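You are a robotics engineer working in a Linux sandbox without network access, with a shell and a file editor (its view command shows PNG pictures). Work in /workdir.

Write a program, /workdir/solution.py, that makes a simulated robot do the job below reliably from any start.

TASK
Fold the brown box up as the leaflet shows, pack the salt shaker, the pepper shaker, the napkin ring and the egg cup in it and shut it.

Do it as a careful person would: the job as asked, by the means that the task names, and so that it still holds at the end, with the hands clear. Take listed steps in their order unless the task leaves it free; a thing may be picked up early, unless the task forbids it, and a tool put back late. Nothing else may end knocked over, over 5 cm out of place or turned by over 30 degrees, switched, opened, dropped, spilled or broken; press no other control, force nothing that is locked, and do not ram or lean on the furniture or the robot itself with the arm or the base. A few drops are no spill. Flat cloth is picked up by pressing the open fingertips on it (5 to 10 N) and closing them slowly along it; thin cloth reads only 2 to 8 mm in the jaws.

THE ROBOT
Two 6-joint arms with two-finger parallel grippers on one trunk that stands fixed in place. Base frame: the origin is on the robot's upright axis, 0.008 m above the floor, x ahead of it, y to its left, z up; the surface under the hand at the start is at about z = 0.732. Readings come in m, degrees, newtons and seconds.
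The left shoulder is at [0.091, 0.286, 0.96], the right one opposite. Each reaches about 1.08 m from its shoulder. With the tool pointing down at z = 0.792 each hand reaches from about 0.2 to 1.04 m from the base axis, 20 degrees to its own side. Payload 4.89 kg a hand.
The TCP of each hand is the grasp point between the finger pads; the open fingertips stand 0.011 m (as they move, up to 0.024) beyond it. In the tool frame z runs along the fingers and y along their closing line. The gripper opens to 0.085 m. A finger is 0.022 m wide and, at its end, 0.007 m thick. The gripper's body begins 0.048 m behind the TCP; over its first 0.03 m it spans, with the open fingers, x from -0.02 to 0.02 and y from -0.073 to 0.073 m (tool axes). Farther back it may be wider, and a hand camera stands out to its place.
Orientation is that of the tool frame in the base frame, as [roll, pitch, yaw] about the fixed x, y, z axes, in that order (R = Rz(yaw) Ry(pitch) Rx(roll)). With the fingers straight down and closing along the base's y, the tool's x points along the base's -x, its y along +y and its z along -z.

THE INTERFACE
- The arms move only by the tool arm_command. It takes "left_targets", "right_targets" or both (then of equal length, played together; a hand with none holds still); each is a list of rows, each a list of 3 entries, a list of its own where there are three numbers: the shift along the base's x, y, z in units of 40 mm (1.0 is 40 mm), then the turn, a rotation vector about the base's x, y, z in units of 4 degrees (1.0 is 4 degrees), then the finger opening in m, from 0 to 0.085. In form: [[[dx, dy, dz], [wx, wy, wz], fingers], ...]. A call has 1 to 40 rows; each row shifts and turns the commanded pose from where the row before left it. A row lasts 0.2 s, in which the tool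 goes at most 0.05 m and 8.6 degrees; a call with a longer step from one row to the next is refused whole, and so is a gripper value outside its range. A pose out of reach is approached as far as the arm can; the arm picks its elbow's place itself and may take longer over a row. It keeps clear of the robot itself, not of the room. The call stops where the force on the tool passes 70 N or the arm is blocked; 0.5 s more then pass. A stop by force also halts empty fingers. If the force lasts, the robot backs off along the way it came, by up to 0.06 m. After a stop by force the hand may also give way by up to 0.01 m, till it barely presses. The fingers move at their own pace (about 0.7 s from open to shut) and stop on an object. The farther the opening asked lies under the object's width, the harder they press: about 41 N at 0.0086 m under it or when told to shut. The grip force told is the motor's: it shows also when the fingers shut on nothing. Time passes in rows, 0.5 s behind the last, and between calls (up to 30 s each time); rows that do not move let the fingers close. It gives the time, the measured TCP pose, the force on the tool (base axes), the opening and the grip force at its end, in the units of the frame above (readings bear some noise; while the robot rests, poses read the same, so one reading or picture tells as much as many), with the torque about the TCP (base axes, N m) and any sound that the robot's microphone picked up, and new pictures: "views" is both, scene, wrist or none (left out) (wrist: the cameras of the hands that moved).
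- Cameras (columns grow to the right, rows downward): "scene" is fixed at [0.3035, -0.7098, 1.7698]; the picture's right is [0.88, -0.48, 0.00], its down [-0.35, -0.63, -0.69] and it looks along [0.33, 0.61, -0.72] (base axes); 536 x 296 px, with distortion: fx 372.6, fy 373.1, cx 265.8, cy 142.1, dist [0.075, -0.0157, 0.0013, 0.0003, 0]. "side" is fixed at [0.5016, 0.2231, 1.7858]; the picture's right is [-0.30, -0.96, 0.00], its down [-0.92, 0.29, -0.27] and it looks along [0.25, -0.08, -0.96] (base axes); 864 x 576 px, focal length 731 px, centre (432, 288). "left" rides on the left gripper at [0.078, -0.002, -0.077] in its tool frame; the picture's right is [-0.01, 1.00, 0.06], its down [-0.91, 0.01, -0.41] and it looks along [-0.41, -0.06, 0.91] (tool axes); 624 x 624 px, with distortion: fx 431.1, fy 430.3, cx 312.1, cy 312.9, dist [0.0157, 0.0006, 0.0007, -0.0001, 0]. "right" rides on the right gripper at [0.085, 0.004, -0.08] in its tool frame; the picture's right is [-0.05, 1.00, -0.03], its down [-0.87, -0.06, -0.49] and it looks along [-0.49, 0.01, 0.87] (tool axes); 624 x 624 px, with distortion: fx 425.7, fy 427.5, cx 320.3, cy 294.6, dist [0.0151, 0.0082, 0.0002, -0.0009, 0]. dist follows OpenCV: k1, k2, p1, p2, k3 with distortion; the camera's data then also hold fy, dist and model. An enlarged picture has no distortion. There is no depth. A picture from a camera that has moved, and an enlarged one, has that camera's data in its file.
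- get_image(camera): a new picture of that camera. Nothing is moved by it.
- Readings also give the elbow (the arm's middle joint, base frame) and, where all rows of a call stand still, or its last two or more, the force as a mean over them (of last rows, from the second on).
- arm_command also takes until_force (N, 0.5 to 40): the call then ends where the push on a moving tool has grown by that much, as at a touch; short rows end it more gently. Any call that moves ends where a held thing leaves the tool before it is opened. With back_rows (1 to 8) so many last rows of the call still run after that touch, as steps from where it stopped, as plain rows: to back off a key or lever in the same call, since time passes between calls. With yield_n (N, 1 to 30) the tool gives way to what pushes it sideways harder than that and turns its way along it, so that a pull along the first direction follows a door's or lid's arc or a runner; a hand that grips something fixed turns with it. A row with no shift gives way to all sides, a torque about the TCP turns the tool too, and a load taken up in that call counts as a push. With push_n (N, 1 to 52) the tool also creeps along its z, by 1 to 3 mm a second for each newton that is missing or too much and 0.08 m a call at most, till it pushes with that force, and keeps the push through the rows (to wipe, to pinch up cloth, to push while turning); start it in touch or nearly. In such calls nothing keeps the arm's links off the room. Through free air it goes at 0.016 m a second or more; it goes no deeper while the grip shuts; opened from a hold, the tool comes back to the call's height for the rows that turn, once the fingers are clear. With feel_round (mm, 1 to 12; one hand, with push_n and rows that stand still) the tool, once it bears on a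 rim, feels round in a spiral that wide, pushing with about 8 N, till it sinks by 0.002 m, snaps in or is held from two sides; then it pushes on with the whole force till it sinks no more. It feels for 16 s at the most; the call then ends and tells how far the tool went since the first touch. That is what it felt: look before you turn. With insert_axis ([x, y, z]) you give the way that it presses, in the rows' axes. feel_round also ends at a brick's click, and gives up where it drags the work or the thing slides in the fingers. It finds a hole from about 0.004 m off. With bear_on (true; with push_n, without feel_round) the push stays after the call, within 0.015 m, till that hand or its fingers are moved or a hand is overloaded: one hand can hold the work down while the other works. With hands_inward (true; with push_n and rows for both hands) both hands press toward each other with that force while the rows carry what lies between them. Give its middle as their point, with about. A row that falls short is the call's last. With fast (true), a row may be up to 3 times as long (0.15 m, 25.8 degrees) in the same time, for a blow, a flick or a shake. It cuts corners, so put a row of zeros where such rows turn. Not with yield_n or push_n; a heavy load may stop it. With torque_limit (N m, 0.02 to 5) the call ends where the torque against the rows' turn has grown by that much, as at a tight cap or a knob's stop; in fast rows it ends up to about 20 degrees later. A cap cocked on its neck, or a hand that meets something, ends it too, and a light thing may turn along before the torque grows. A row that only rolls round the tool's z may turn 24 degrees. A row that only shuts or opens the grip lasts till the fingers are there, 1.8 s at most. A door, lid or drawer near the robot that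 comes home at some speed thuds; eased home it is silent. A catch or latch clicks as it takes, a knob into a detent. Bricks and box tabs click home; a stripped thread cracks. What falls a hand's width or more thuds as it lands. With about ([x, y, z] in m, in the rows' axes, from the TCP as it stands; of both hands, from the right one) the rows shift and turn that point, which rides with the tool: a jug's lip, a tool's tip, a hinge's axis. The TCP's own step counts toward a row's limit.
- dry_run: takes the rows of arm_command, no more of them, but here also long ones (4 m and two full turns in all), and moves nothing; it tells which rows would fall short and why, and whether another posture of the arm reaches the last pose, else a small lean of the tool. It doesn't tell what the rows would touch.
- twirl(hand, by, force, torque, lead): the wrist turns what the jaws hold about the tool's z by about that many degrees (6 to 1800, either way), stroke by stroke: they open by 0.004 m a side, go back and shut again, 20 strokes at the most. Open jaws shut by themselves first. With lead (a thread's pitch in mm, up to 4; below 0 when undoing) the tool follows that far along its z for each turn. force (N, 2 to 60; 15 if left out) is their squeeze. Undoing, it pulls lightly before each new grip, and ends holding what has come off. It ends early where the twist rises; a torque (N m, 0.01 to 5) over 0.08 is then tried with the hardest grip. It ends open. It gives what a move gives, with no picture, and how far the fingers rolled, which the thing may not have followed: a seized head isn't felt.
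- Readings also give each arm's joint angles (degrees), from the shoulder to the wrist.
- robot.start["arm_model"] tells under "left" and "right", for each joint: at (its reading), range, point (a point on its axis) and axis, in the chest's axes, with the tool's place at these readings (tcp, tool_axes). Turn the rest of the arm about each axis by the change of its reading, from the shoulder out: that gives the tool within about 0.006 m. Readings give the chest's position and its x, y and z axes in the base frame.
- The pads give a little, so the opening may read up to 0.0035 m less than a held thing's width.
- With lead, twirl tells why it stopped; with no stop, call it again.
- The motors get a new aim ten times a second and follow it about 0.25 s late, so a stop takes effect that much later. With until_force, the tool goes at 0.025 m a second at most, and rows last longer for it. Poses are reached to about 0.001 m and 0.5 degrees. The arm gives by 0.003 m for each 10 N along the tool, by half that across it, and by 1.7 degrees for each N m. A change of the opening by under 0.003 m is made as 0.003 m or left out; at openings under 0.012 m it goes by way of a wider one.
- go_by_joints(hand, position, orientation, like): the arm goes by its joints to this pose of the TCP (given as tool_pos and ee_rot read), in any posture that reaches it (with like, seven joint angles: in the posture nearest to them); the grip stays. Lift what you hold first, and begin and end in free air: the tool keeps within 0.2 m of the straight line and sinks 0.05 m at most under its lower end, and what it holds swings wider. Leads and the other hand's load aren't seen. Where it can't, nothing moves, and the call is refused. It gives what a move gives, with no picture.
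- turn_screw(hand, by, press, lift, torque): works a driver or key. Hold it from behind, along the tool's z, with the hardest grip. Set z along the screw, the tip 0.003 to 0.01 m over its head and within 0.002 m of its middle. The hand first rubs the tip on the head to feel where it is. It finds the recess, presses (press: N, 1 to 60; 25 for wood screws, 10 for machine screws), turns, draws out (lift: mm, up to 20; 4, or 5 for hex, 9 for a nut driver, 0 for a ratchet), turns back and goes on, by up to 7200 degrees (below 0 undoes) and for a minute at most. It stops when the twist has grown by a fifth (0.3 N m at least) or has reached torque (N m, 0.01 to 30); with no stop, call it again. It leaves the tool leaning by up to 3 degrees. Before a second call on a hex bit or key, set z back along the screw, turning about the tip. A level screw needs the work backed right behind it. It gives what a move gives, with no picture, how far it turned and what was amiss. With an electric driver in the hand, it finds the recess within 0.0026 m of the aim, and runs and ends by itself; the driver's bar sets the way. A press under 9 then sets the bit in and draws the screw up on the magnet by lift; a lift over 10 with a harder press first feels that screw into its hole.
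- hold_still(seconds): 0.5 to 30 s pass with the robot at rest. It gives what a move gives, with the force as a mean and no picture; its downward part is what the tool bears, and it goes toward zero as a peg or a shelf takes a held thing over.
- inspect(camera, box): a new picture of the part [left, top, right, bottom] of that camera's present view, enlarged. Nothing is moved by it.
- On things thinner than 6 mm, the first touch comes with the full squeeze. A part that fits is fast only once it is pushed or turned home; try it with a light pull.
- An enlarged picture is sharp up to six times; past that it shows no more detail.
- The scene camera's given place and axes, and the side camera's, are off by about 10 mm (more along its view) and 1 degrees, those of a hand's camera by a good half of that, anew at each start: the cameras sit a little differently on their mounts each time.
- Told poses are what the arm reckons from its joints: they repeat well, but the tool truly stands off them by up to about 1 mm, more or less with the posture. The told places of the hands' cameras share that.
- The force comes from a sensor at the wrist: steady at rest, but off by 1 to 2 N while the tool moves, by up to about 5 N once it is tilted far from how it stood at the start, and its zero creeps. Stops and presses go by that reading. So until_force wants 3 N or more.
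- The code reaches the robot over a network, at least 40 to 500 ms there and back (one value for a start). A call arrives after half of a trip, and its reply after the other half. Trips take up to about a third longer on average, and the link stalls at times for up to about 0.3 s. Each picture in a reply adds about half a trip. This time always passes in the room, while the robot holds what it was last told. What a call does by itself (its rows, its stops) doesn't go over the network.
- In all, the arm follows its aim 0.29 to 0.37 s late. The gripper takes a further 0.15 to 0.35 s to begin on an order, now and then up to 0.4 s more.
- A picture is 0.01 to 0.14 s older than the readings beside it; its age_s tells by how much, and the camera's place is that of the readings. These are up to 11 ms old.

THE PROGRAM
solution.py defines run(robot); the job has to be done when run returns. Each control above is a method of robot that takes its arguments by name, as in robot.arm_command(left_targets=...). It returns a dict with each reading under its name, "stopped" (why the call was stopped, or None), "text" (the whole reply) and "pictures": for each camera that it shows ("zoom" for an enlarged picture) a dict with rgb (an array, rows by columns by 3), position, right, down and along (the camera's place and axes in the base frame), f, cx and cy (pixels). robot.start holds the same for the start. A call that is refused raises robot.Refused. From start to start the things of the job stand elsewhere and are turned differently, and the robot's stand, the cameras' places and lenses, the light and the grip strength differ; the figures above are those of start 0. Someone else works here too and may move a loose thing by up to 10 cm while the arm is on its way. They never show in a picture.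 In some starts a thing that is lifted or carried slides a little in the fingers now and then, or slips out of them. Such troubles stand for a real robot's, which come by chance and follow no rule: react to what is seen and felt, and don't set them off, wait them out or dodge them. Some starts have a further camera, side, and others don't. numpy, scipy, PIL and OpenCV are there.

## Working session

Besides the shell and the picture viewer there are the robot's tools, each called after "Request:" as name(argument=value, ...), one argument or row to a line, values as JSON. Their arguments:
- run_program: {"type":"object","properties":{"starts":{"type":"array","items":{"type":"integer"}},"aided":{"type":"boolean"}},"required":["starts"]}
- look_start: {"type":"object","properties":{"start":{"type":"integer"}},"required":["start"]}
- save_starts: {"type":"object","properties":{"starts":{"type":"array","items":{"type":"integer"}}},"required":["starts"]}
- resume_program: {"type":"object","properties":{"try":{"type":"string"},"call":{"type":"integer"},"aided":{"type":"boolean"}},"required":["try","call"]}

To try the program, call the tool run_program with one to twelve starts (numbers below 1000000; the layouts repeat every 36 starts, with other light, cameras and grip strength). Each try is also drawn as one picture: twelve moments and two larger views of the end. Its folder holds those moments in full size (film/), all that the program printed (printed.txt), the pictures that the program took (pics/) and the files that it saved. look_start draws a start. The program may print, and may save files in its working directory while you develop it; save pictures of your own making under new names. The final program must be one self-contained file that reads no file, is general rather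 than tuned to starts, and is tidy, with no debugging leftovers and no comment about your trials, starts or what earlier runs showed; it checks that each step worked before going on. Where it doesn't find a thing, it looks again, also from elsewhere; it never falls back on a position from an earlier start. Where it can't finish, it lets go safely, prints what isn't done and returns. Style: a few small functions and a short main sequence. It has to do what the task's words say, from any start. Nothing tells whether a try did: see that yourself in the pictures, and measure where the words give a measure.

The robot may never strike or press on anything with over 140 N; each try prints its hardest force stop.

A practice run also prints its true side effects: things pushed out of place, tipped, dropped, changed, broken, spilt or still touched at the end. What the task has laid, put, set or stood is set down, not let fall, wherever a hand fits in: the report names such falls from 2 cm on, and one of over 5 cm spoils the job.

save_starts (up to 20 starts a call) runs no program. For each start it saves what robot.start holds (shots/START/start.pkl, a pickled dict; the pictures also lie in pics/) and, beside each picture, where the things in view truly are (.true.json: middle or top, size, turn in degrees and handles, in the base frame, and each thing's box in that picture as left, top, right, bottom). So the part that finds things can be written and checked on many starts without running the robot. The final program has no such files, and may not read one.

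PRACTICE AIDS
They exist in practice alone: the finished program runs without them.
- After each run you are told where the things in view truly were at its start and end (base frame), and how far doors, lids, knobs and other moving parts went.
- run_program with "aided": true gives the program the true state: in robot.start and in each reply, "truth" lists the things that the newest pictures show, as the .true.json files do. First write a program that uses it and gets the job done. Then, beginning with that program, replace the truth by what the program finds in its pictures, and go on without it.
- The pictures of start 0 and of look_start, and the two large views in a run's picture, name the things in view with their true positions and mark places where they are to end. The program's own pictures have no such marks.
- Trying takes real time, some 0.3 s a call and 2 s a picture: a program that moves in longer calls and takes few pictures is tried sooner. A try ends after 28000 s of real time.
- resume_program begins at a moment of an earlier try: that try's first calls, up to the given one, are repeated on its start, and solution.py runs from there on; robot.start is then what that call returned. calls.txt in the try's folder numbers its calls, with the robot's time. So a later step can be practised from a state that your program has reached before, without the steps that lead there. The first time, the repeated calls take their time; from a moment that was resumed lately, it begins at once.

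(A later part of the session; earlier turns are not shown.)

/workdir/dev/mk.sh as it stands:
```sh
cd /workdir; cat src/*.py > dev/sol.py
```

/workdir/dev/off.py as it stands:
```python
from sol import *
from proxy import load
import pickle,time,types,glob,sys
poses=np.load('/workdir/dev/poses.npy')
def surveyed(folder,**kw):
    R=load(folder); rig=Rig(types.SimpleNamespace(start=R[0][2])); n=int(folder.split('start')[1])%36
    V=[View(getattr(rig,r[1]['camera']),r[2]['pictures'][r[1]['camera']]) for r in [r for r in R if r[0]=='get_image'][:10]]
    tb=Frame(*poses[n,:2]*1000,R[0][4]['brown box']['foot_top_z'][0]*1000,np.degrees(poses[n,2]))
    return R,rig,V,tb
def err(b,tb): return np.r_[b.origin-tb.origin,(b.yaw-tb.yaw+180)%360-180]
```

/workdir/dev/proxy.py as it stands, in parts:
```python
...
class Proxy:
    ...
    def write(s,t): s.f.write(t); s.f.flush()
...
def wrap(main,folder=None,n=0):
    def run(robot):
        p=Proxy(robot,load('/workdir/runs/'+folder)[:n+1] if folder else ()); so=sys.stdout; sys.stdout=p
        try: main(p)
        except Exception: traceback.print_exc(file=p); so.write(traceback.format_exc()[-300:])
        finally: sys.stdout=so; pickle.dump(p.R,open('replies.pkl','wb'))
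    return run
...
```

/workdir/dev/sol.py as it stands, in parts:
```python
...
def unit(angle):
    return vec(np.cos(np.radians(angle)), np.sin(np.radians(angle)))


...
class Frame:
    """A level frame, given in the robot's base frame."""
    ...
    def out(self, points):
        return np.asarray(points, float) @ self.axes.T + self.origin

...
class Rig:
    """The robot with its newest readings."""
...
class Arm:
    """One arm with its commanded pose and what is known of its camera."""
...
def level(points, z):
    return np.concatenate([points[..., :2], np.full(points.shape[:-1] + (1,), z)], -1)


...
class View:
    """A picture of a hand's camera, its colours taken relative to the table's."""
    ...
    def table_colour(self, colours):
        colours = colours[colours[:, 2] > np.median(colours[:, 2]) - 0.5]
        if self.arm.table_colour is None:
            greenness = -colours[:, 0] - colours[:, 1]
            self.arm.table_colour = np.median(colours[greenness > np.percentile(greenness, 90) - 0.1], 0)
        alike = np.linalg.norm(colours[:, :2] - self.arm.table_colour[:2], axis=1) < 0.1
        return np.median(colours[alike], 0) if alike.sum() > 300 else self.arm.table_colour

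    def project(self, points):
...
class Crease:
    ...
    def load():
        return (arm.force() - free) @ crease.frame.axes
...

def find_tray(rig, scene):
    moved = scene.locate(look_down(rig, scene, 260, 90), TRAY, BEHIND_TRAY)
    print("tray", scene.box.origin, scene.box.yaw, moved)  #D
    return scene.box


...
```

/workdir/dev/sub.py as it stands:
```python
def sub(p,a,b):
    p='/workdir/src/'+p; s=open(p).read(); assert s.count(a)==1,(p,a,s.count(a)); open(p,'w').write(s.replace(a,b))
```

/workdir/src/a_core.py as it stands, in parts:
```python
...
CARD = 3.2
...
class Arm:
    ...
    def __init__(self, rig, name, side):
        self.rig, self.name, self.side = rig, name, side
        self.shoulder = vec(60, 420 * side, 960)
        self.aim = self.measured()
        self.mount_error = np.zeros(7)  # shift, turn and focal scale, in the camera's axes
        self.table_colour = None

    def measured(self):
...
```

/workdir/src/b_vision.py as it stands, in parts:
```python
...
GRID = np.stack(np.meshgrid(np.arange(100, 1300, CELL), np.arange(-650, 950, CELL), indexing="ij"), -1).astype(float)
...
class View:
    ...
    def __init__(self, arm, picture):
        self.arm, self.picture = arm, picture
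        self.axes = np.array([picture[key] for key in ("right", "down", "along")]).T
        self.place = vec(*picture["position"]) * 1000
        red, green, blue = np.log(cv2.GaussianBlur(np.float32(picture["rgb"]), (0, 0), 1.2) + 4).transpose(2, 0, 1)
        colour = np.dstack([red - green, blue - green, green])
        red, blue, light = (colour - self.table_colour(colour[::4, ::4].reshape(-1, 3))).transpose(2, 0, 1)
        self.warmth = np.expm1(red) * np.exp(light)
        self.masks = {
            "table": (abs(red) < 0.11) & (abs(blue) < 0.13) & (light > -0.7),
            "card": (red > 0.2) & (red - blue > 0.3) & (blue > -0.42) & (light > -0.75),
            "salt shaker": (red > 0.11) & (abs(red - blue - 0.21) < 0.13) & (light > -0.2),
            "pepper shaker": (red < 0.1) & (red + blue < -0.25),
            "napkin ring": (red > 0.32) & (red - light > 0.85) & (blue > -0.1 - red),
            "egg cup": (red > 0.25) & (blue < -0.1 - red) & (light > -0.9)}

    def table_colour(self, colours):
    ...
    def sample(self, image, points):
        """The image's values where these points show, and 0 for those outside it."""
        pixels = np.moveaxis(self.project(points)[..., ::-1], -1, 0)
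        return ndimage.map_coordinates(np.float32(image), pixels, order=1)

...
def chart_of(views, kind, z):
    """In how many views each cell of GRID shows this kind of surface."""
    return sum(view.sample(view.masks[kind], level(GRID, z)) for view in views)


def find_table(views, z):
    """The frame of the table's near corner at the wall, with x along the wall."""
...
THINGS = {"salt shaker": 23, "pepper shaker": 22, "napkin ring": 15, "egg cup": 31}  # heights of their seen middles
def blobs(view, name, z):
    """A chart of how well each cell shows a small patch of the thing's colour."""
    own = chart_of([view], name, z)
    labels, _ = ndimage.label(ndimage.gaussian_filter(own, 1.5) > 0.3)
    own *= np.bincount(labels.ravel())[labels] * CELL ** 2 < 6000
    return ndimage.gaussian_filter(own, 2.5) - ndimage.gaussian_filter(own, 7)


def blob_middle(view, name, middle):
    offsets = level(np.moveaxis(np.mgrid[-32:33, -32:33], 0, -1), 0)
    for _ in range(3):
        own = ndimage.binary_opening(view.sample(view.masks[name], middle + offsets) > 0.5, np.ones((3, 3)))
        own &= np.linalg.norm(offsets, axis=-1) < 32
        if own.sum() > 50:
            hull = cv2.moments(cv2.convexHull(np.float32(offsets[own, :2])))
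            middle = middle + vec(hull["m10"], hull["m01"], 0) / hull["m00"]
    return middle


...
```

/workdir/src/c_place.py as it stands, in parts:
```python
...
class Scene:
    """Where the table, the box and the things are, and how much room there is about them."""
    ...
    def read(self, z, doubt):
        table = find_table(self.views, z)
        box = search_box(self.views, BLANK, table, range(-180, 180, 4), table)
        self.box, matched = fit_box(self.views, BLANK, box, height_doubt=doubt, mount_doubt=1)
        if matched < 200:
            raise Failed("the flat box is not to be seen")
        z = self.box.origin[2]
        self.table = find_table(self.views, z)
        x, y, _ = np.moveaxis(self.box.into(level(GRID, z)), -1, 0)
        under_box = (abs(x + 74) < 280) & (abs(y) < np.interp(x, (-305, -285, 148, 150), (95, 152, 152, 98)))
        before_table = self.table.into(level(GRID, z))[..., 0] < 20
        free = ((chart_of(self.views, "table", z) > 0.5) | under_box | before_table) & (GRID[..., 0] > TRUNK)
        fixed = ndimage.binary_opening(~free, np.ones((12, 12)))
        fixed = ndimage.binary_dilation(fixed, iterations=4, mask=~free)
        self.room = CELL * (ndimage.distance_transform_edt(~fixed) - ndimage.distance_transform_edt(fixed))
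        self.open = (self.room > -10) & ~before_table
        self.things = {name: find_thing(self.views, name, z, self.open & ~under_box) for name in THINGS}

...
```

```bash
cd /workdir; cat > dev/t11.py <<'E'
import pickle,glob,numpy as np
np.set_printoptions(precision=1,suppress=True,linewidth=200)
for f in ['034_start6']+[g.split('/')[-1] for g in glob.glob('/workdir/runs/036*')]:
    R=pickle.load(open(f'/workdir/runs/{f}/replies.pkl','rb'))
    I=[i for i,r in enumerate(R) if 'fold_back_wall' in r[3]]
    if not I: continue
    print(f)
    for i in I[2:8]:
        r=R[i][2];T=R[i][4];b=T['brown box']
        if R[i][3][-1] in('lift','wait'): continue
        print(' ',i,R[i][3][-1],np.array(r['left_tool_pos'])*1000,r['left_ee_rot'],r['left_gripper_force'],r['left_force'],r['left_moment'],np.array(b['centre'])*1000,b['yaw'],b['tilt'],T['brown box back wall']['now'])
E
python3 dev/t11.py
```

```text
034_start6
  203 set_gap [534.5  59.2 797.3] [-179.2, -35.0, 179.6] 39.9 [0.3, -1.7, -0.2] [-0.21, 0.27, -0.04] [556. -33. 749.] 90.0 0 0.2
  205 park [534.9  59.8 797.1] [-179.5, -35.1, 179.9] 39.8 [-0.1, 0.3, -0.2] [-0.06, 0.12, 0.04] [557. -32. 749.] 90.0 0 0.2
  206 fold_back_wall [616.9  59.7 815.1] [-179.8, 54.7, 180.0] 39.0 [-0.5, 0.0, 1.4] [0.05, -0.01, 0.03] [666. -32. 837.] 90.0 90 88.5
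  208 fold_back_wall [704.8  60.  820.8] [-179.9, -10.3, 179.7] 39.5 [-1.0, 0.7, 1.6] [-0.01, 0.1, 0.01] [745. -32. 785.] 90.0 25 35.6
036_start12
  201 set_gap [537.6  97.2 782.6] [-179.6, -34.8, -179.5] 34.3 [-1.2, 0.1, 0.0] [-0.06, -0.19, 0.08] [560.   7. 734.] 91.0 0 0.1
  203 park [538.1  97.1 782.6] [-179.7, -34.9, -179.5] 33.8 [-0.4, -0.1, 0.8] [0.04, 0.02, -0.01] [560.   7. 734.] 91.0 0 0.1
  204 fold_back_wall [585.6  98.7 801.2] [180.0, 55.0, -179.1] 33.4 [0.8, 0.5, 2.9] [-0.08, 0.16, -0.06] [635.   9. 820.] 91.0 90 89.9
  206 fold_back_wall [672.4 100.1 807.1] [-180.0, -10.1, -179.4] 33.7 [-0.6, 1.0, 3.9] [0.01, 0.18, -0.04] [712.  10. 770.] 91.0 25 36.0
036_start31
  204 set_gap [549.1  96.5 795.4] [-179.7, -35.1, 175.4] 19.1 [-1.4, -1.1, 0.6] [-0.03, -0.36, -0.09] [563.   3. 748.] 86.0 0 0.3
  206 park [549.9  96.7 795.4] [-179.8, -35.1, 175.4] 19.7 [-1.1, -0.7, 0.6] [0.01, -0.18, -0.11] [563.   3. 748.] 86.0 0 0.3
  207 fold_back_wall [618.2  91.1 815.3] [-179.7, 55.5, 175.7] 18.5 [2.0, 0.1, 5.1] [-0.01, -0.05, -0.06] [662.  -4. 834.] 85.0 85 84.8
  209 fold_back_wall [706.4  84.1 817.5] [-180.0, -10.3, 175.4] 18.5 [-0.7, 0.0, -0.6] [0.08, -0.13, 0.01] [737. -10. 778.] 85.0 19 33.1
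036_start9
  193 set_gap [511.4  95.6 796.5] [-179.6, -34.9, -179.0] 20.4 [0.3, -2.7, 0.1] [-0.28, 0.05, -0.1] [535.   4. 748.] 91.0 0 0.0
  195 park [511.8  96.3 796.6] [-180.0, -34.9, -178.6] 19.8 [0.0, -0.1, -0.2] [-0.15, 0.02, -0.01] [536.   5. 748.] 91.0 0 -0.0
  196 fold_back_wall [480.4  95.4 817.8] [-179.9, 55.6, -178.3] 20.0 [0.0, -0.7, 9.6] [0.03, 0.06, -0.04] [536.   5. 834.] 92.0 81 81.3
  198 fold_back_wall [568.4  97.9 820.2] [179.9, -10.0, -178.7] 19.4 [-0.2, -0.2, -0.8] [0.04, -0.04, -0.01] [608.   7. 778.] 91.0 16 31.2
036_start10
  191 set_gap [540.2  92.2 785.5] [-179.6, -35.4, 178.8] 19.6 [1.8, -0.1, -1.9] [-0.46, 0.42, 0.17] [560.  -1. 738.] 89.0 0 0.1
  193 park [540.6  92.6 785.3] [-179.9, -35.4, 179.0] 19.5 [1.6, 1.8, -1.7] [-0.29, 0.39, 0.19] [561.   0. 738.] 89.0 0 0.1
  194 fold_back_wall [638.3  91.1 807.1] [179.8, 55.6, 179.0] 20.1 [-1.4, -3.2, 7.8] [0.31, -0.41, 0.39] [690.  -2. 824.] 89.0 81 80.7
  196 fold_back_wall [727.3  89.1 808.8] [179.9, -10.2, 178.9] 19.7 [0.2, 0.6, -0.8] [-0.03, 0.0, 0.0] [763.  -3. 767.] 89.0 15 30.8
036_start13
  202 set_gap [561.   65.9 781.9] [-179.6, -35.2, 175.6] 39.3 [0.2, -2.3, -1.8] [0.09, 0.4, -0.25] [576. -27. 734.] 86.0 0 0.3
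  204 park [561.7  66.1 782.1] [-179.8, -35.2, 175.8] 39.1 [0.3, -2.5, -1.0] [0.21, 0.27, -0.16] [577. -27. 734.] 86.0 0 0.3
  205 fold_back_wall [660.5  59.6 799.8] [180.0, 54.7, 175.9] 39.5 [0.7, 1.0, 2.9] [0.07, 0.22, -0.03] [702. -35. 822.] 86.0 90 89.3
  207 fold_back_wall [747.8  53.8 805.7] [180.0, -10.5, 175.8] 40.4 [-1.0, -0.8, 1.5] [0.13, 0.14, -0.03] [781. -41. 770.] 86.0 25 36.1
036_start23
  191 set_gap [552.1  93.8 798.5] [-179.3, -35.0, 176.5] 15.6 [0.4, -2.5, -1.5] [-0.22, 0.22, -0.04] [570.   1. 751.] 87.0 0 0.1
  193 park [552.9  94.3 798.3] [-179.6, -35.1, 176.7] 16.5 [0.5, 0.2, 1.0] [-0.06, 0.3, -0.04] [571.   2. 751.] 87.0 0 0.1
  194 fold_back_wall [632.9  89.  820.9] [-179.9, 55.7, 177.5] 16.2 [0.5, -0.8, 11.3] [-0.08, 0.2, -0.05] [684.  -4. 835.] 88.0 76 75.7
  196 fold_back_wall [720.   85.3 821.5] [179.7, -9.9, 176.9] 15.8 [-0.2, 0.1, -1.5] [0.02, -0.03, -0.02] [751.  -7. 776.] 87.0 10 28.8
036_start28
  203 set_gap [537.3  95.1 791.4] [-179.2, -34.9, 179.7] 21.8 [-2.3, -5.8, 0.2] [0.13, -0.23, -0.19] [558.   2. 743.] 90.0 0 0.0
  205 park [537.9  95.9 791.1] [-179.6, -35.0, 179.9] 21.4 [-2.0, -2.3, 0.2] [0.28, -0.27, -0.21] [558.   4. 743.] 90.0 0 -0.0
  206 fold_back_wall [514.   95.9 811.1] [-179.8, 55.9, -179.7] 21.9 [0.8, 3.8, 4.4] [-0.25, 0.0, -0.38] [564.   4. 830.] 90.0 87 86.9
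  208 fold_back_wall [602.4  95.6 814.7] [179.9, -9.9, -180.0] 21.8 [-0.4, -1.1, -0.5] [0.22, -0.04, -0.03] [640.   4. 776.] 90.0 21 34.6
```

```bash
cd /workdir; cat > dev/pk.sh <<'E'
# usage: pk.sh folder : log of the packing
awk '/ pack r /{p=1} /close_lid/{p=0} p' /workdir/runs/$1/log.txt | grep -v "^tray\|^  " | awk '!(/look_about|\.look *$|lift|look_down| pack [lr]/ && !/=|reach|stopped|heard/)' | sed -E 's/^([0-9]+) [0-9]+s [a-z_<>]+\./\1 /; s/-0([, ])/0\1/g; s/ F0,0,0//; s/Grasp\(foot=array//; s/; the commanded.*//' | cut -c1-170
E
sh dev/pk.sh 036_start31 | head -90
```

```text
292 pick l 576,154,894.5 w85 F1,0,0 
pick salt shaker ([961.9, 282.4, 744.9]), camera=340, lean=5) 12.15
293 pick l 963,283,848.1 w62 box=1049,-39,879,-96,0 label=1238,114,991,81,90 
seen [967.1 286.6 744.9]
295 pick l 968,287,800.9 w62 F0,0,1 
seen [967.  286.5 744.9]
297 pick l 968,287,757.8 w62 
seen [967.2 286.3 744.9]
299 set_gap l 968,287,759.7 w41 F0,0,-1 salt=967,287,769,8,0 
put salt shaker [ 22.  -35.    3.2] (310, 5) 5.85
300 carry l 723,86,839.5 w41 F0,0,-1 salt=722,86,849,7,0 left hand out of reach, approached as far as the arm can: row 21 (row 21: joint 6 at its end (1 is at the shou 
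303 carry l 722,85,839.1 w41 salt=722,86,848,-23,0 
306 put l 723,85,756.4 w41 F0,-1,2 salt=722,86,766,-23,0 
down [141.7 119.1  -5.8]
307 set_gap l 723,86,753.4 w50 F0,1,0 
309 pick l 577,154,894.6 w85 F1,0,0 
pick pepper shaker ([761.9, 301.9, 744.9]), camera=180, lean=0) 15.0
310 pick l 761,302,848.6 w62 
seen [763.2 305.1 744.9]
312 pick l 762,305,801.0 w62 
seen [763.1 305.2 744.9]
314 pick l 763,305,758.4 w62 
seen [761.3 304.7 744.9]
316 set_gap l 763,305,760.1 w41 F0,0,-1 
put pepper shaker [22.  35.   3.2] (220, 0) 5.8
317 carry l 588,36,841.3 w41 pepper=588,36,848,172,0 
320 carry l 588,36,841.3 w41 pepper=588,37,848,-148,0 
323 put l 588,36,761.9 w41 F0,-1,1 pepper=588,36,769,-148,0 touch
down [-0.2 -1.  -0.2]
324 set_gap l 588,36,760.2 w49 F0,-1,1 
326 pick l 576,154,895.7 w85 
pick napkin ring ([796.3, 422.8, 744.9]), camera=90, lean=25) 7.85
327 pick l 796,427,846.2 w62 F0,0,1 
seen None
329 set_gap l 796,427,846.4 w62 F0,0,1 
340 pick l 576,154,894.4 w85 F-1,0,1 
pick napkin ring ([651.3,  57.7, 744.9]), camera=180, lean=0) 15.0
341 pick l 651,58,844.2 w62 
seen [640.1  66.5 744.9]
343 pick l 641,66,800.5 w64 F0,-2,9 
seen [659.8  62.2 744.9]
345 set_gap l 641,66,800.5 w64 F0,-2,9 
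356 pick l 576,153,894.1 w85 
pick napkin ring ([649.8,  59.7, 744.9]), camera=180, lean=0) 15.0
357 pick l 650,59,844.2 w62 F0,0,-1 
seen [640.2  68.6 744.9]
359 pick l 642,68,800.7 w64 F0,-2,8 bw=22 
seen [659.1  63.8 744.9]
361 set_gap l 642,68,800.7 w64 F0,-2,8 
362 lift l 641,69,854.3 w62 F-1,0,-1 pepper=587,38,769,-147,0 
372 pick l 576,153,895.2 w85 F0,-1,0 
pick napkin ring ([648.8,  59.4, 744.9]), camera=180, lean=0) 15.0
373 pick l 649,60,844.8 w62 
seen [637.7  66.9 744.9]
375 pick l 639,67,800.7 w64 F1,-1,9 
seen [659.   64.5 744.9]
377 set_gap l 639,67,800.7 w64 F1,-1,9 
378 lift l 638,67,855.1 w62 brown=561,5,748,85,0 
388 pick l 576,153,893.9 w85 
pick napkin ring ([648.1,  63.8, 744.9]), camera=180, lean=0) 15.0
389 pick l 647,63,843.9 w62 F0,-1,1 
seen [636.2  68.9 744.9]
391 pick l 637,68,800.6 w64 F0,-2,10 
seen [658.7  66.  744.9]
393 set_gap l 637,68,800.5 w64 F0,-2,10 
404 pick l 575,153,894.3 w85 F0,0,1 
pick napkin ring ([647.5,  60.6, 744.9]), camera=180, lean=0) 15.0
405 pick l 648,61,844.4 w62 
seen [636.8  69.2 744.9]
407 pick l 638,69,800.7 w64 F0,-1,10 
seen [658.   66.1 744.9]
409 set_gap l 638,69,800.6 w64 F0,-1,9 
Traceback (most recent call last):
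sol.Failed: the napkin ring could not be packed

Stopped: the napkin ring could not be packed. Not done: packing, shutting the box.
411 set_gap l 637,69,854.2 w74 F0,-1,0 
412 941s give_up l 637,69,964.5 w74 F0,0,1 
413 set_gap r 528,-324,1074.8 w85 F0,-1,-1 
414 945s give_up r 528,-324,1185.1 w85 F0,-1,-1 
```

```bash
cd /workdir; sh dev/pk.sh 036_start13 | head -70 | grep -v "^[0-9]* pick l [-0-9,.]* w[0-9]*\( F[-0-9,]*\)\? *$"; echo; sh dev/pk.sh 036_start12 | head -24
```

```text
pick salt shaker ([999.2, 144. , 732.2]), camera=330, lean=25) 3.6394811058281817
294 pick l 1002,141,836.6 w62 F1,1,0 box=1093,-132,866,-103,0 
seen [996.2 146.6 732.2]
seen [996.2 146.5 732.2]
seen [995.8 145.7 732.2]
300 set_gap l 999,143,747.6 w39 F1,0,-1 salt=995,146,752,100,0 
put salt shaker [ 22.  -35.    3.2] (310, 25) 5.9
301 carry l 662,-32,827.4 w39 F0,0,-1 salt=658,-30,832,99,0 left hand out of reach, approached as far as the arm can: row 24 (row 24: joint 6 at its end (1 is at the shou
304 carry l 662,-32,828.5 w39 F0,0,-1 salt=658,-29,833,78,0 
307 put l 662,-33,804.3 w39 F0,-1,0 salt=659,-29,809,79,0 touch
down [60.5 33.5 54. ]
308 set_gap l 662,-33,802.7 w49 salt=638,-31,754,85,94 
pick pepper shaker ([973.9, 217. , 732.2]), camera=30, lean=15) 9.75
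seen [973.1 218.1 732.2]
seen [972.9 217.6 732.2]
seen [972.9 218.  732.2]
317 set_gap l 975,219,747.5 w39 F0,0,-1 
put pepper shaker [22.  35.   3.2] (40, 15) 5.95
318 carry l 605,8,827.9 w39 pepper=604,6,833,127,0 
321 carry l 605,8,827.7 w39 F1,0,0 pepper=604,6,833,137,0 
324 put l 605,8,749.6 w39 brown=582,-28,734,85,0 salt=640,-33,754,85,94 pepper=604,6,755,137,0 bw=27 touch
down [-0.8 -0.4 -0.2]
325 set_gap l 606,8,748.0 w48 F1,-1,0 brown=585,-30,734,84,0 salt=642,-38,754,84,94 pepper=607,4,755,137,0 
pick napkin ring ([852.2, 270.9, 732.2]), camera=120, lean=15) 10.65
seen [854.9 269.6 732.2]
seen [855.  268.8 732.2]
seen [855.2 270.3 732.2]
334 set_gap l 854,270,744.9 w45 F0,-1,-1 
put napkin ring [-38.   35.    3.2] (140, 15) 5.4627222041308645
335 carry l 628,83,823.3 w20 F0,-1,0 napkin=659,121,747,113,0 heard: thud stopped in row 20 (left hand): the held thing left the tool
336 carry l 543,13,823.5 w20 F0,0,-1 
337 set_gap l 543,13,824.1 w54 F0,-1,-1 
pick napkin ring ([507.8,  45.7, 732.2]), camera=180, lean=0) 15.0
seen [508.   40.9 732.2]
seen [514.5  41.1 732.2]
353 pick l 511,40,772.9 w62 F0,-1,-1 touch
354 set_gap l 511,40,772.9 w62 F0,-1,-1 
pick napkin ring ([508.9,  45.6, 732.2]), camera=180, lean=0) 15.0
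seen [508.3  40.5 732.2]
seen [513.3  41.3 732.2]
370 pick l 510,42,773.2 w62 F0,-1,0 rbe=88 rs=92 touch
371 set_gap l 510,42,773.3 w62 F0,-1,0 
pick napkin ring ([509.4,  46.3, 732.2]), camera=180, lean=0) 15.0
seen [508.3  41.3 732.2]
seen [514.2  40.7 732.2]
387 pick l 511,41,772.8 w62 F0,-1,-1 touch
388 set_gap l 511,41,772.8 w62 F0,-1,-1 
pick napkin ring ([509.6,  46.9, 732.2]), camera=180, lean=0) 15.0

293 pick l 556,154,882.8 w85 
pick salt shaker ([887.2, 398.5, 733. ]), camera=330, lean=40) -1.9139305035112724
294 pick l 892,395,839.2 w62 F0,0,1 
seen [887.3 396.3 732.9]
296 pick l 892,393,790.8 w62 F1,0,0 
seen [887.6 396.3 732.9]
298 pick l 892,392,749.0 w62 
seen [887.3 396.1 732.9]
300 set_gap l 891,393,750.4 w40 F1,0,0 
put salt shaker [ 22.  -35.    3.2] (310, 40) 5.9
301 carry l 609,-1,830.7 w40 F1,-1,-1 salt=603,4,833,173,0 left hand out of reach, approached as far as the arm can: row 30 (row 30: joint 6 at its end (1 is at the shou 
304 carry l 608,-2,831.2 w40 F1,-1,0 salt=604,4,833,153,0 
307 put l 609,-3,752.2 w40 F2,-2,0 salt=604,4,755,153,0 touch
down [23.2 32.4 -0.2]
308 set_gap l 609,-3,751.2 w50 F1,-1,0 
310 pick l 558,155,883.1 w85 F0,-1,0 
pick pepper shaker ([480.8, 478.1, 733. ]), camera=180, lean=0) 15.0
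311 pick l 481,479,836.9 w62 F0,0,1 
seen [481.1 485.6 732.9]
313 pick l 482,486,789.1 w62 F0,0,1 
seen [480.9 485.8 732.9]
315 pick l 482,486,746.9 w62 F1,0,0 
seen [480.6 486.  732.9]
317 set_gap l 482,486,748.5 w41 pepper=480,486,754,96,0 
```

```bash
cd /workdir/dev && cat >> off.py <<'E'
import re
def opened(folder):
    """replies and a rig with the run's camera calibration"""
    folder='/workdir/runs/'+folder; R=load(folder); rig=Rig(types.SimpleNamespace(start=R[0][2]))
    view=lambda i: View(getattr(rig,R[i][1]['camera']),R[i][2]['pictures'][R[i][1]['camera']])
    view(1),view(2)
    L=[l for l in open(folder+'/log.txt') if l.startswith('cal')][0]
    for a,t in zip(rig.arms,re.findall(r'\[(.*?)\]',L)[1:]): a.mount_error=np.array(t.split(),float)/([1]*6+[100])
    return R,rig,view,float(re.findall(r'\[(.*?)\]',L)[0].split()[2])
def sheet(ims,n,size):
    ims=[cv2.resize(i,size,interpolation=cv2.INTER_AREA) for i in ims]; ims+=[ims[0]*0]*(-len(ims)%n)
    cv2.imwrite('/workdir/dev/a.png',np.vstack([np.hstack(ims[i:i+n]) for i in range(0,len(ims),n)]))
E
cat > t10.py <<'E'
from off import *
ims=[];ms=[]
for f,I in(('036_start31',(328,333,342)),('036_start13',(341,350))):
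    R,rig,view,z=opened(f)
    for i in I:
        v=view(i); im=v.picture['rgb'][...,::-1].copy(); m=im.copy(); m[v.masks['napkin ring']]=(255,0,255); ims.append(im); ms.append(m)
sheet(ims+ms,5,(280,280))
E
python3 t10.py
```

```text
(no output)
```

View /workdir/dev/a.png

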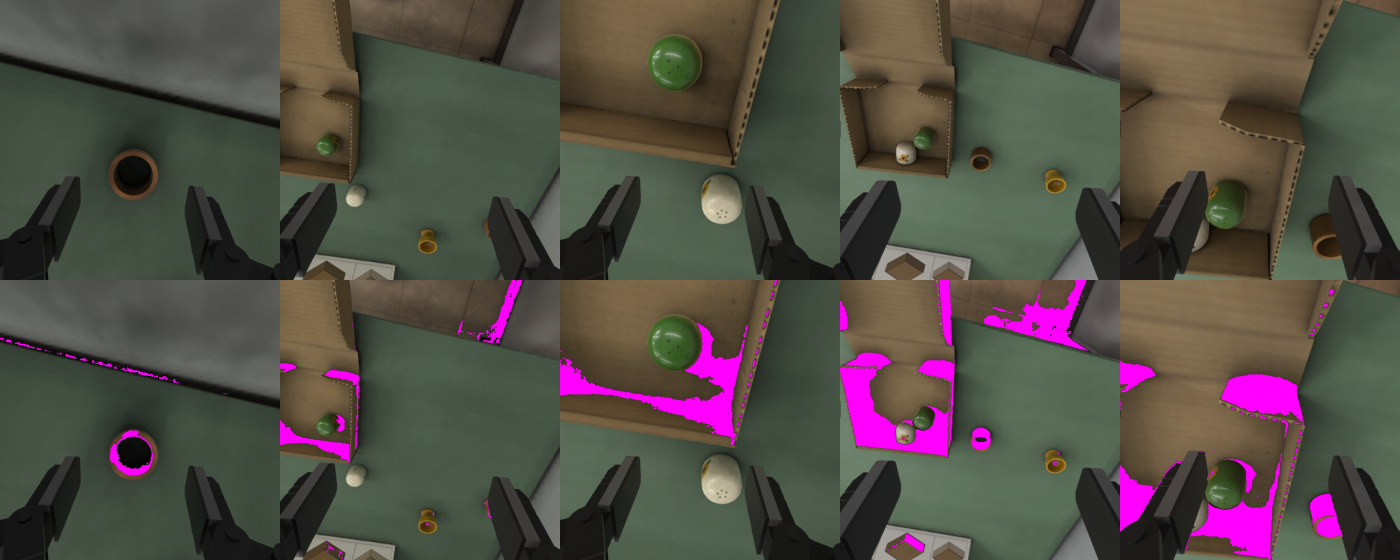

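```bash
cd /workdir/dev && cat > t12.py <<'E'
from off import *
np.set_printoptions(precision=2)
def col(v):
    red, green, blue = np.log(cv2.GaussianBlur(np.float32(v.picture["rgb"]), (0, 0), 1.2) + 4).transpose(2, 0, 1)
    c = np.dstack([red - green, blue - green, green]); return c-v.table_colour(c[::4, ::4].reshape(-1, 3))
circ=lambda r,z: np.array([[*r*unit(a),z] for a in range(0,360,10)])
P={'napkin ring':circ(17.5,27),'egg cup':np.r_[circ(19.5,38),circ(14,38)],'salt shaker':np.r_[circ(8,24),circ(15,24)],'pepper shaker':np.r_[circ(8,24),circ(15,24)]}
tiles=[]
for f in ['034_start6']+['036_start%d'%s for s in(9,10,12,13,23,28,31)]:
    R,rig,view,z=opened(f); S={k:[] for k in [*P,'card']}
    for i,r in enumerate(R):
        if r[0]!='get_image' or r[1]['camera']!='left' or 'pack' not in r[3]: continue
        v=view(i); c=col(v); T={t['name']:t for t in r[2]['truth']}
        def add(k,p):
            u=v.project(p).round().astype(int); ok=(u>5).all(1)&(u[:,0]<619)&(u[:,1]<400); S[k].append(c[u[ok,1],u[ok,0]])
        for k in P:
            if k in T and T[k]['tilt']<5 and T[k]['foot_top_z'][0]*1000<z+2: add(k,P[k]+[*np.array(T[k]['centre'][:2])*1000,z])
        if 'find_tray' in r[3]:
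            b=T['brown box']; add('card',Frame(*np.array(b['centre'][:2])*1000,z,b['yaw']-90).out(level(np.mgrid[-80:81:5,-88:89:5].reshape(2,-1).T,53)))
    im=np.full((300,600,3),255,np.uint8)
    for g in range(0,300,30): cv2.line(im,(0,g),(600,g),(225,)*3); cv2.line(im,(g,0),(g,300),(225,)*3); cv2.line(im,(g+300,0),(g+300,300),(225,)*3 if g else (0,0,0))
    for k,cc in zip(['card',*P],[(128,128,128),(0,0,200),(0,190,230),(255,100,0),(0,160,0)]):
        if not S[k]: continue
        a=np.concatenate(S[k])
        for r,b,l in a:
            x=int((r+.2)*300); cv2.circle(im,(min(x,299),int((.2-b)*150)),1,cc,-1); cv2.circle(im,(300+x,int((1-l)*100)),1,cc,-1)
    cv2.putText(im,f,(5,290),0,.5,0); cv2.rectangle(im,(0,0),(599,299),0); tiles.append(im)
sheet(tiles,2,(600,300))
E
python3 t12.py
```

```text
(no output)
```

View /workdir/dev/a.png

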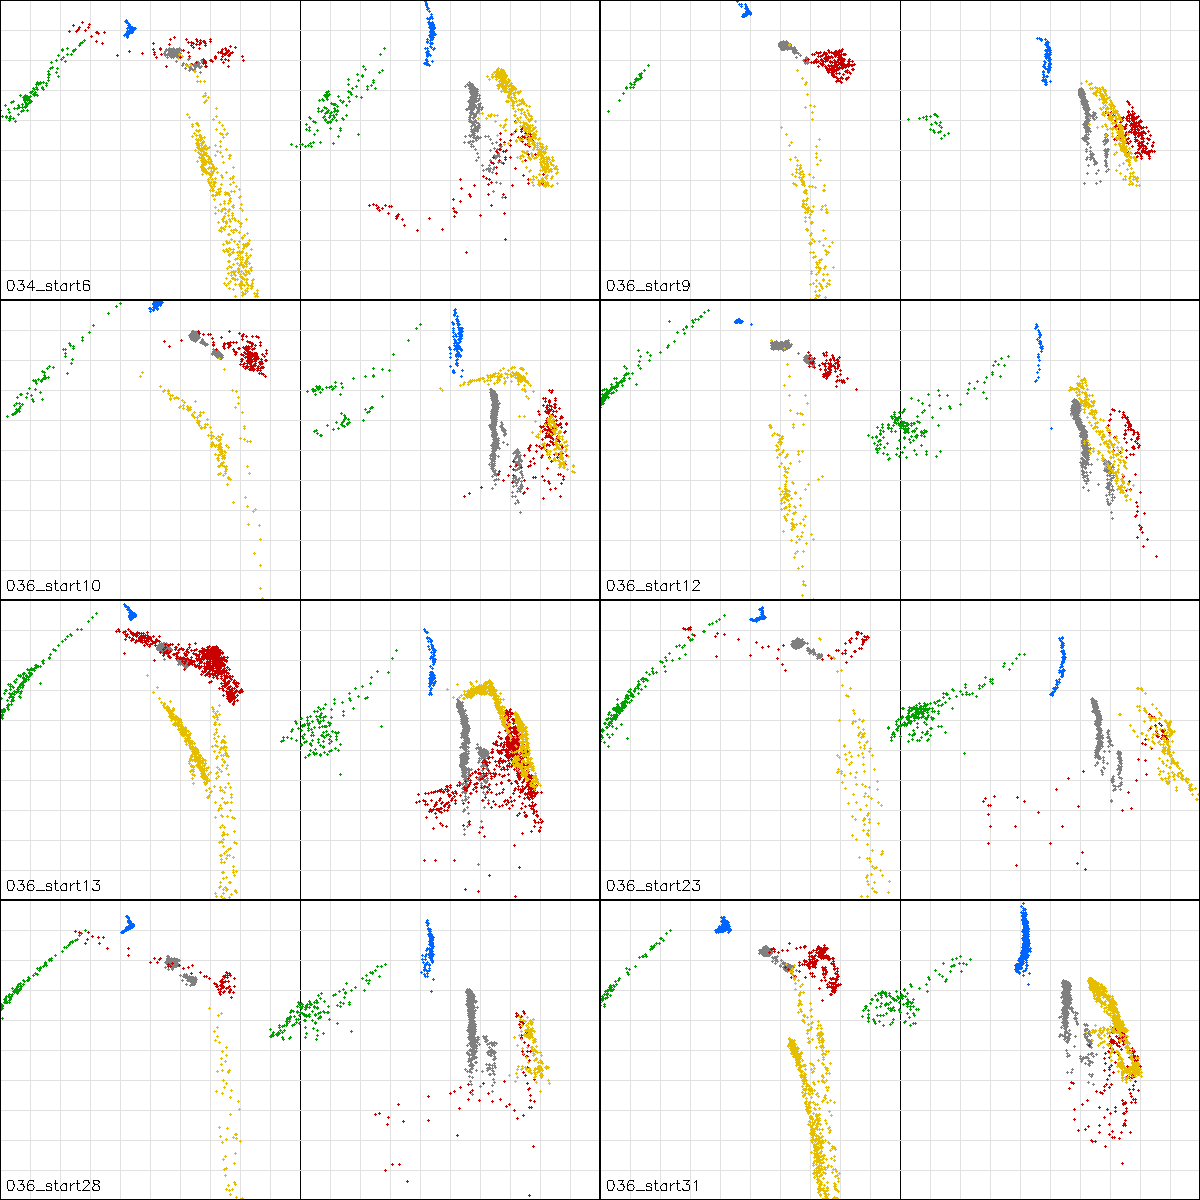

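```bash
cd /workdir/dev && python3 - <<'E'
from sub import sub
sub('a_core.py','''        self.table_colour = None
''','''        self.table_colour, self.card_red = None, None
''')
sub('b_vision.py','''        red, blue, light = (colour - self.table_colour(colour[::4, ::4].reshape(-1, 3))).transpose(2, 0, 1)
        self.warmth = np.expm1(red) * np.exp(light)
        self.masks = {
            "table": (abs(red) < 0.11) & (abs(blue) < 0.13) & (light > -0.7),
            "card": (red > 0.2) & (red - blue > 0.3) & (blue > -0.42) & (light > -0.75),
            "salt shaker": (red > 0.11) & (abs(red - blue - 0.21) < 0.13) & (light > -0.2),
            "pepper shaker": (red < 0.1) & (red + blue < -0.25),
            "napkin ring": (red > 0.32) & (red - light > 0.85) & (blue > -0.1 - red),
            "egg cup": (red > 0.25) & (blue < -0.1 - red) & (light > -0.9)}
''','''        self.colour = (colour - self.table_colour(colour[::4, ::4].reshape(-1, 3))).transpose(2, 0, 1)
        red, blue, light = self.colour
        self.warmth = np.expm1(red) * np.exp(light)
        self.masks = {"table": (abs(red) < 0.11) & (abs(blue) < 0.13) & (light > -0.7),
                      "card": (red > 0.2) & (red - blue > 0.3) & (blue > -0.42) & (light > -0.75)}

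    def thing_mask(self, name):
        """Pixels of the thing's colour: cream, leaf green, reddish brown or yellow."""
        red, blue, light = self.colour
        redness = red / self.arm.card_red
        return {"salt shaker": (abs(redness - 0.62) < 0.22) & (blue > -0.1) & (light > 0.1),
                "pepper shaker": (red < 0.15) & (red + blue < -0.25),
                "napkin ring": (redness > 1.3) & (blue > 0.05 - red),
                "egg cup": (redness > 0.7) & (blue < -0.1 - red) & (light > -0.9)}[name]
''')
sub('b_vision.py','''    own = chart_of([view], name, z)
''','''    own = view.sample(view.thing_mask(name), level(GRID, z))
''')
sub('b_vision.py','view.sample(view.masks[name], middle + offsets)','view.sample(view.thing_mask(name), middle + offsets)')
sub('c_place.py','''        self.table = find_table(self.views, z)
        x, y''','''        self.table = find_table(self.views, z)
        floor = self.box.out(level(np.mgrid[-290:190:10, -80:81:10].reshape(2, -1).T, CARD))
        for arm in {view.arm for view in self.views}:
            reds = np.concatenate([view.sample(view.colour[0], floor) for view in self.views if view.arm is arm])
            arm.card_red = np.median(reds[reds > 0.2])
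        x, y''')
E
sh mk.sh; python3 - <<'E'
s=open('off.py').read()
s=s.replace("    view(1),view(2)\n","""    sc=Scene.__new__(Scene); sc.views=[view(i) for i in range(15) if R[i][0]=='get_image']; sc.read(R[0][4]['brown box']['foot_top_z'][0]*1000,.01); rig.scene=sc
""")
open('off.py','w').write(s)
E
cat > t10.py <<'E'
from off import *
rows=[]
for f in ['034_start6']+['036_start%d'%s for s in(9,12,13,23,28,31)]:
    R,rig,view,z=opened(f); T=R[0][4]
    print(f,'%.2f'%rig.left.card_red,[None if p is None else (p[:2]-np.array(T[k]['centre'][:2])*1000).round().tolist() for k,p in rig.scene.things.items()])
    seen={}
    for i,r in enumerate(R):
        if r[0]=='get_image' and 'pick' in r[3]:
            k=min(THINGS,key=lambda k:np.linalg.norm(np.array(r[4][k]['centre'][:2])-r[2]['left_tool_pos'][:2]))
            if k in seen: continue
            v=view(i); im=v.picture['rgb'][...,::-1].copy(); m=v.thing_mask(k); im[m^ndimage.binary_erosion(m)]=(255,0,255)
            u=v.project(np.array(r[4][k]['centre'])*1000).astype(int); seen[k]=cv2.getRectSubPix(im,(170,170),tuple(map(float,u)))
    rows.append([seen.get(k,np.zeros((9,9,3),np.uint8)) for k in THINGS])
    i=[i for i,r in enumerate(R) if r[0]=='get_image' and r[1]['camera']=='left' and ('find_tray' in r[3] and 'shut' in r[3] or 'look_about' in r[3] and f[-2:] in('13','31'))][0]
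    v=view(i); im=v.picture['rgb'][...,::-1].copy(); u=tuple(map(float,v.project(np.array(R[i][4]['brown box']['centre'])*1000+(0,0,25))))
    rows[-1].append(cv2.getRectSubPix(im,(260,260),u))
    for k,c in zip(THINGS,[(255,100,0),(0,255,0),(255,0,255),(0,255,255)]): im[v.thing_mask(k)]=c
    rows[-1].append(cv2.getRectSubPix(im,(260,260),u))
sheet([r[j] for j in range(6) for r in rows],7,(180,180))
E
python3 t10.py
```

```text
034_start6 0.37 [[-0.0, -3.0], [-1.0, -2.0], [-3.0, -2.0], [-0.0, 0.0]]Traceback (most recent call last):
  File "/workdir/dev/t10.py", line 9, in <module>
    k=min(THINGS,key=lambda k:np.linalg.norm(np.array(r[4][k]['centre'][:2])-r[2]['left_tool_pos'][:2]))
  File "/workdir/dev/t10.py", line 9, in <lambda>
    k=min(THINGS,key=lambda k:np.linalg.norm(np.array(r[4][k]['centre'][:2])-r[2]['left_tool_pos'][:2]))
                                                                             ~~~~^^^^^^^^^^^^^^^^^
KeyError: 'left_tool_pos'
```

View /workdir/dev/a.png

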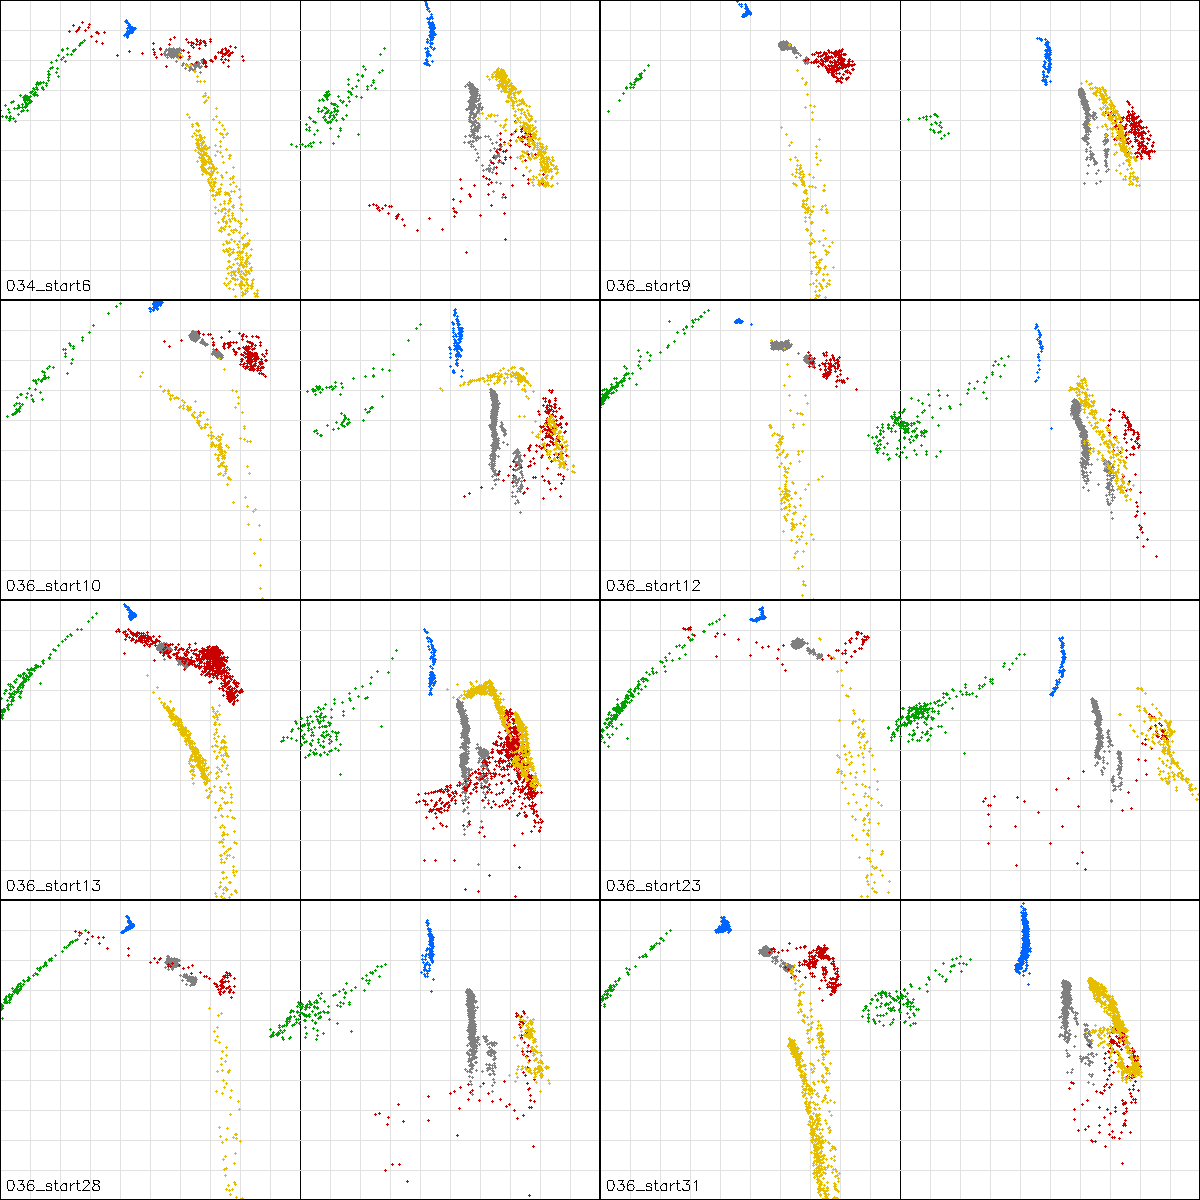

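```bash
cd /workdir/dev && sed -i "s/-r\[2\]\['left_tool_pos'\]/-R[i-1][2]['left_tool_pos']/" t10.py && python3 t10.py
```

```text
034_start6 0.37 [[-0.0, -3.0], [-1.0, -2.0], [-3.0, -2.0], [-0.0, 0.0]]
036_start9 0.40 [[-1.0, -0.0], [-2.0, -3.0], [0.0, 2.0], [0.0, 1.0]]
036_start12 0.38 [[4.0, 0.0], [1.0, -8.0], [1.0, -3.0], [2.0, -2.0]]
036_start13 0.34 [[8.0, -5.0], [1.0, -1.0], [-1.0, -2.0], [-0.0, -0.0]]
036_start23 0.46 [[2.0, 0.0], [-1.0, -1.0], [1.0, -1.0], [-0.0, 1.0]]
036_start28 0.36 [[1.0, -1.0], [-0.0, -1.0], [7.0, 2.0], [-8.0, -2.0]]
036_start31 0.35 [[2.0, -3.0], [-2.0, -3.0], [3.0, -2.0], [-3.0, -1.0]]
```

View /workdir/dev/a.png

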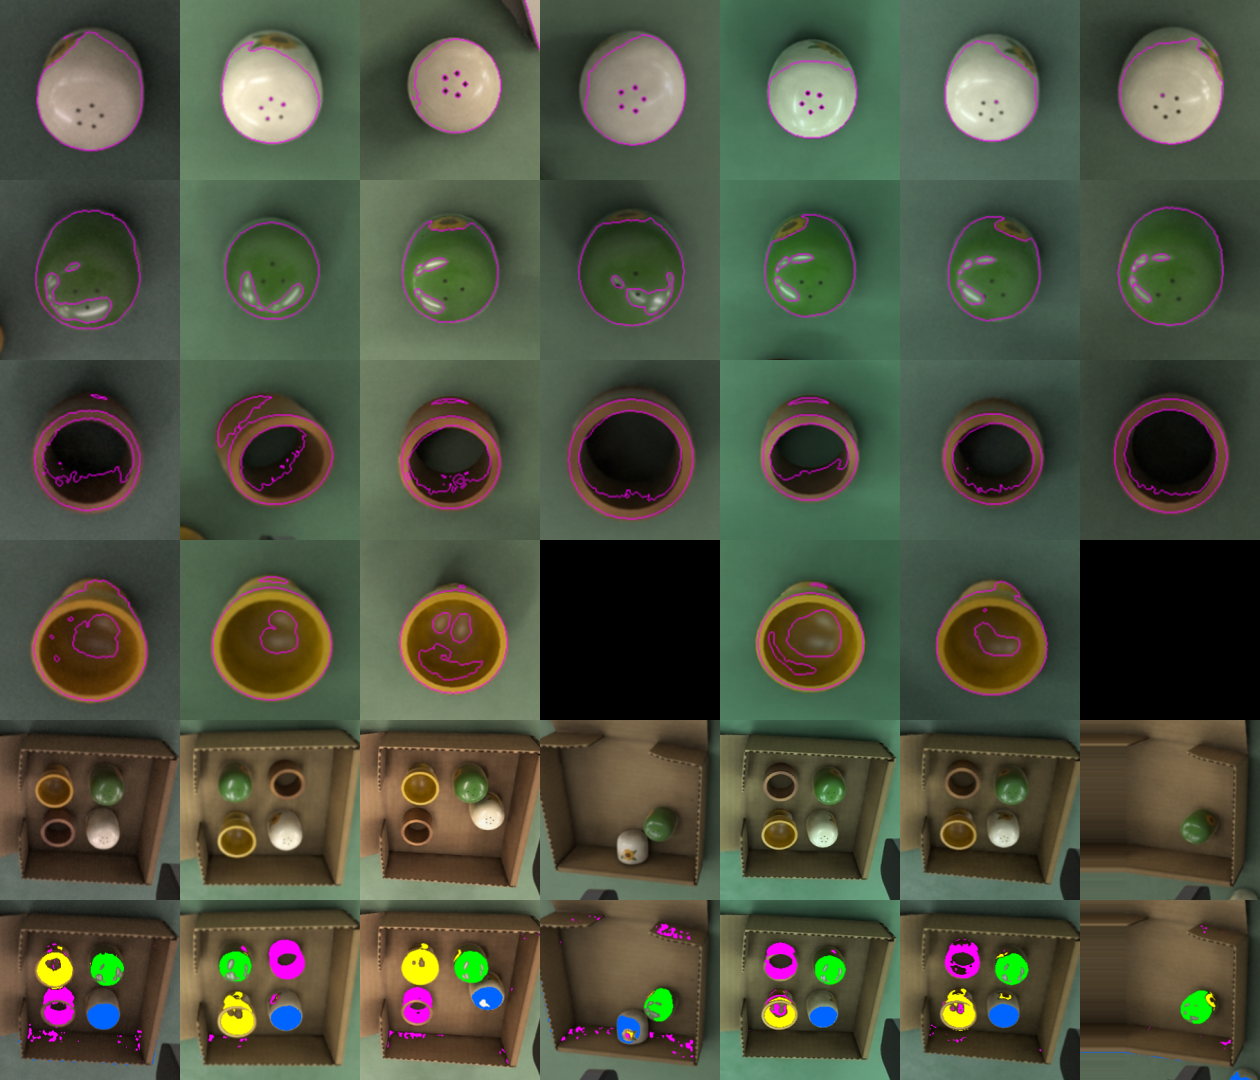

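```bash
cd /workdir; cat > solution.py <<'E'
import sys; sys.path.insert(0,'/workdir/dev')
import sol
from sol import *
from proxy import wrap
go=Arm.go
def slow(self,*poses,**kw):
    if self.rig.robot.n==138:
        for p in poses[:6]:
            a=self.aim
            for f in (.33,.67,1): go(self,p._replace(tip=a.tip+(p.tip-a.tip)*f),**kw)
        raise KeyError
    return go(self,*poses,**kw)
Arm.go=slow
run=wrap(sol.run,'036_start0',137)
E
```

```text
(no output)
```

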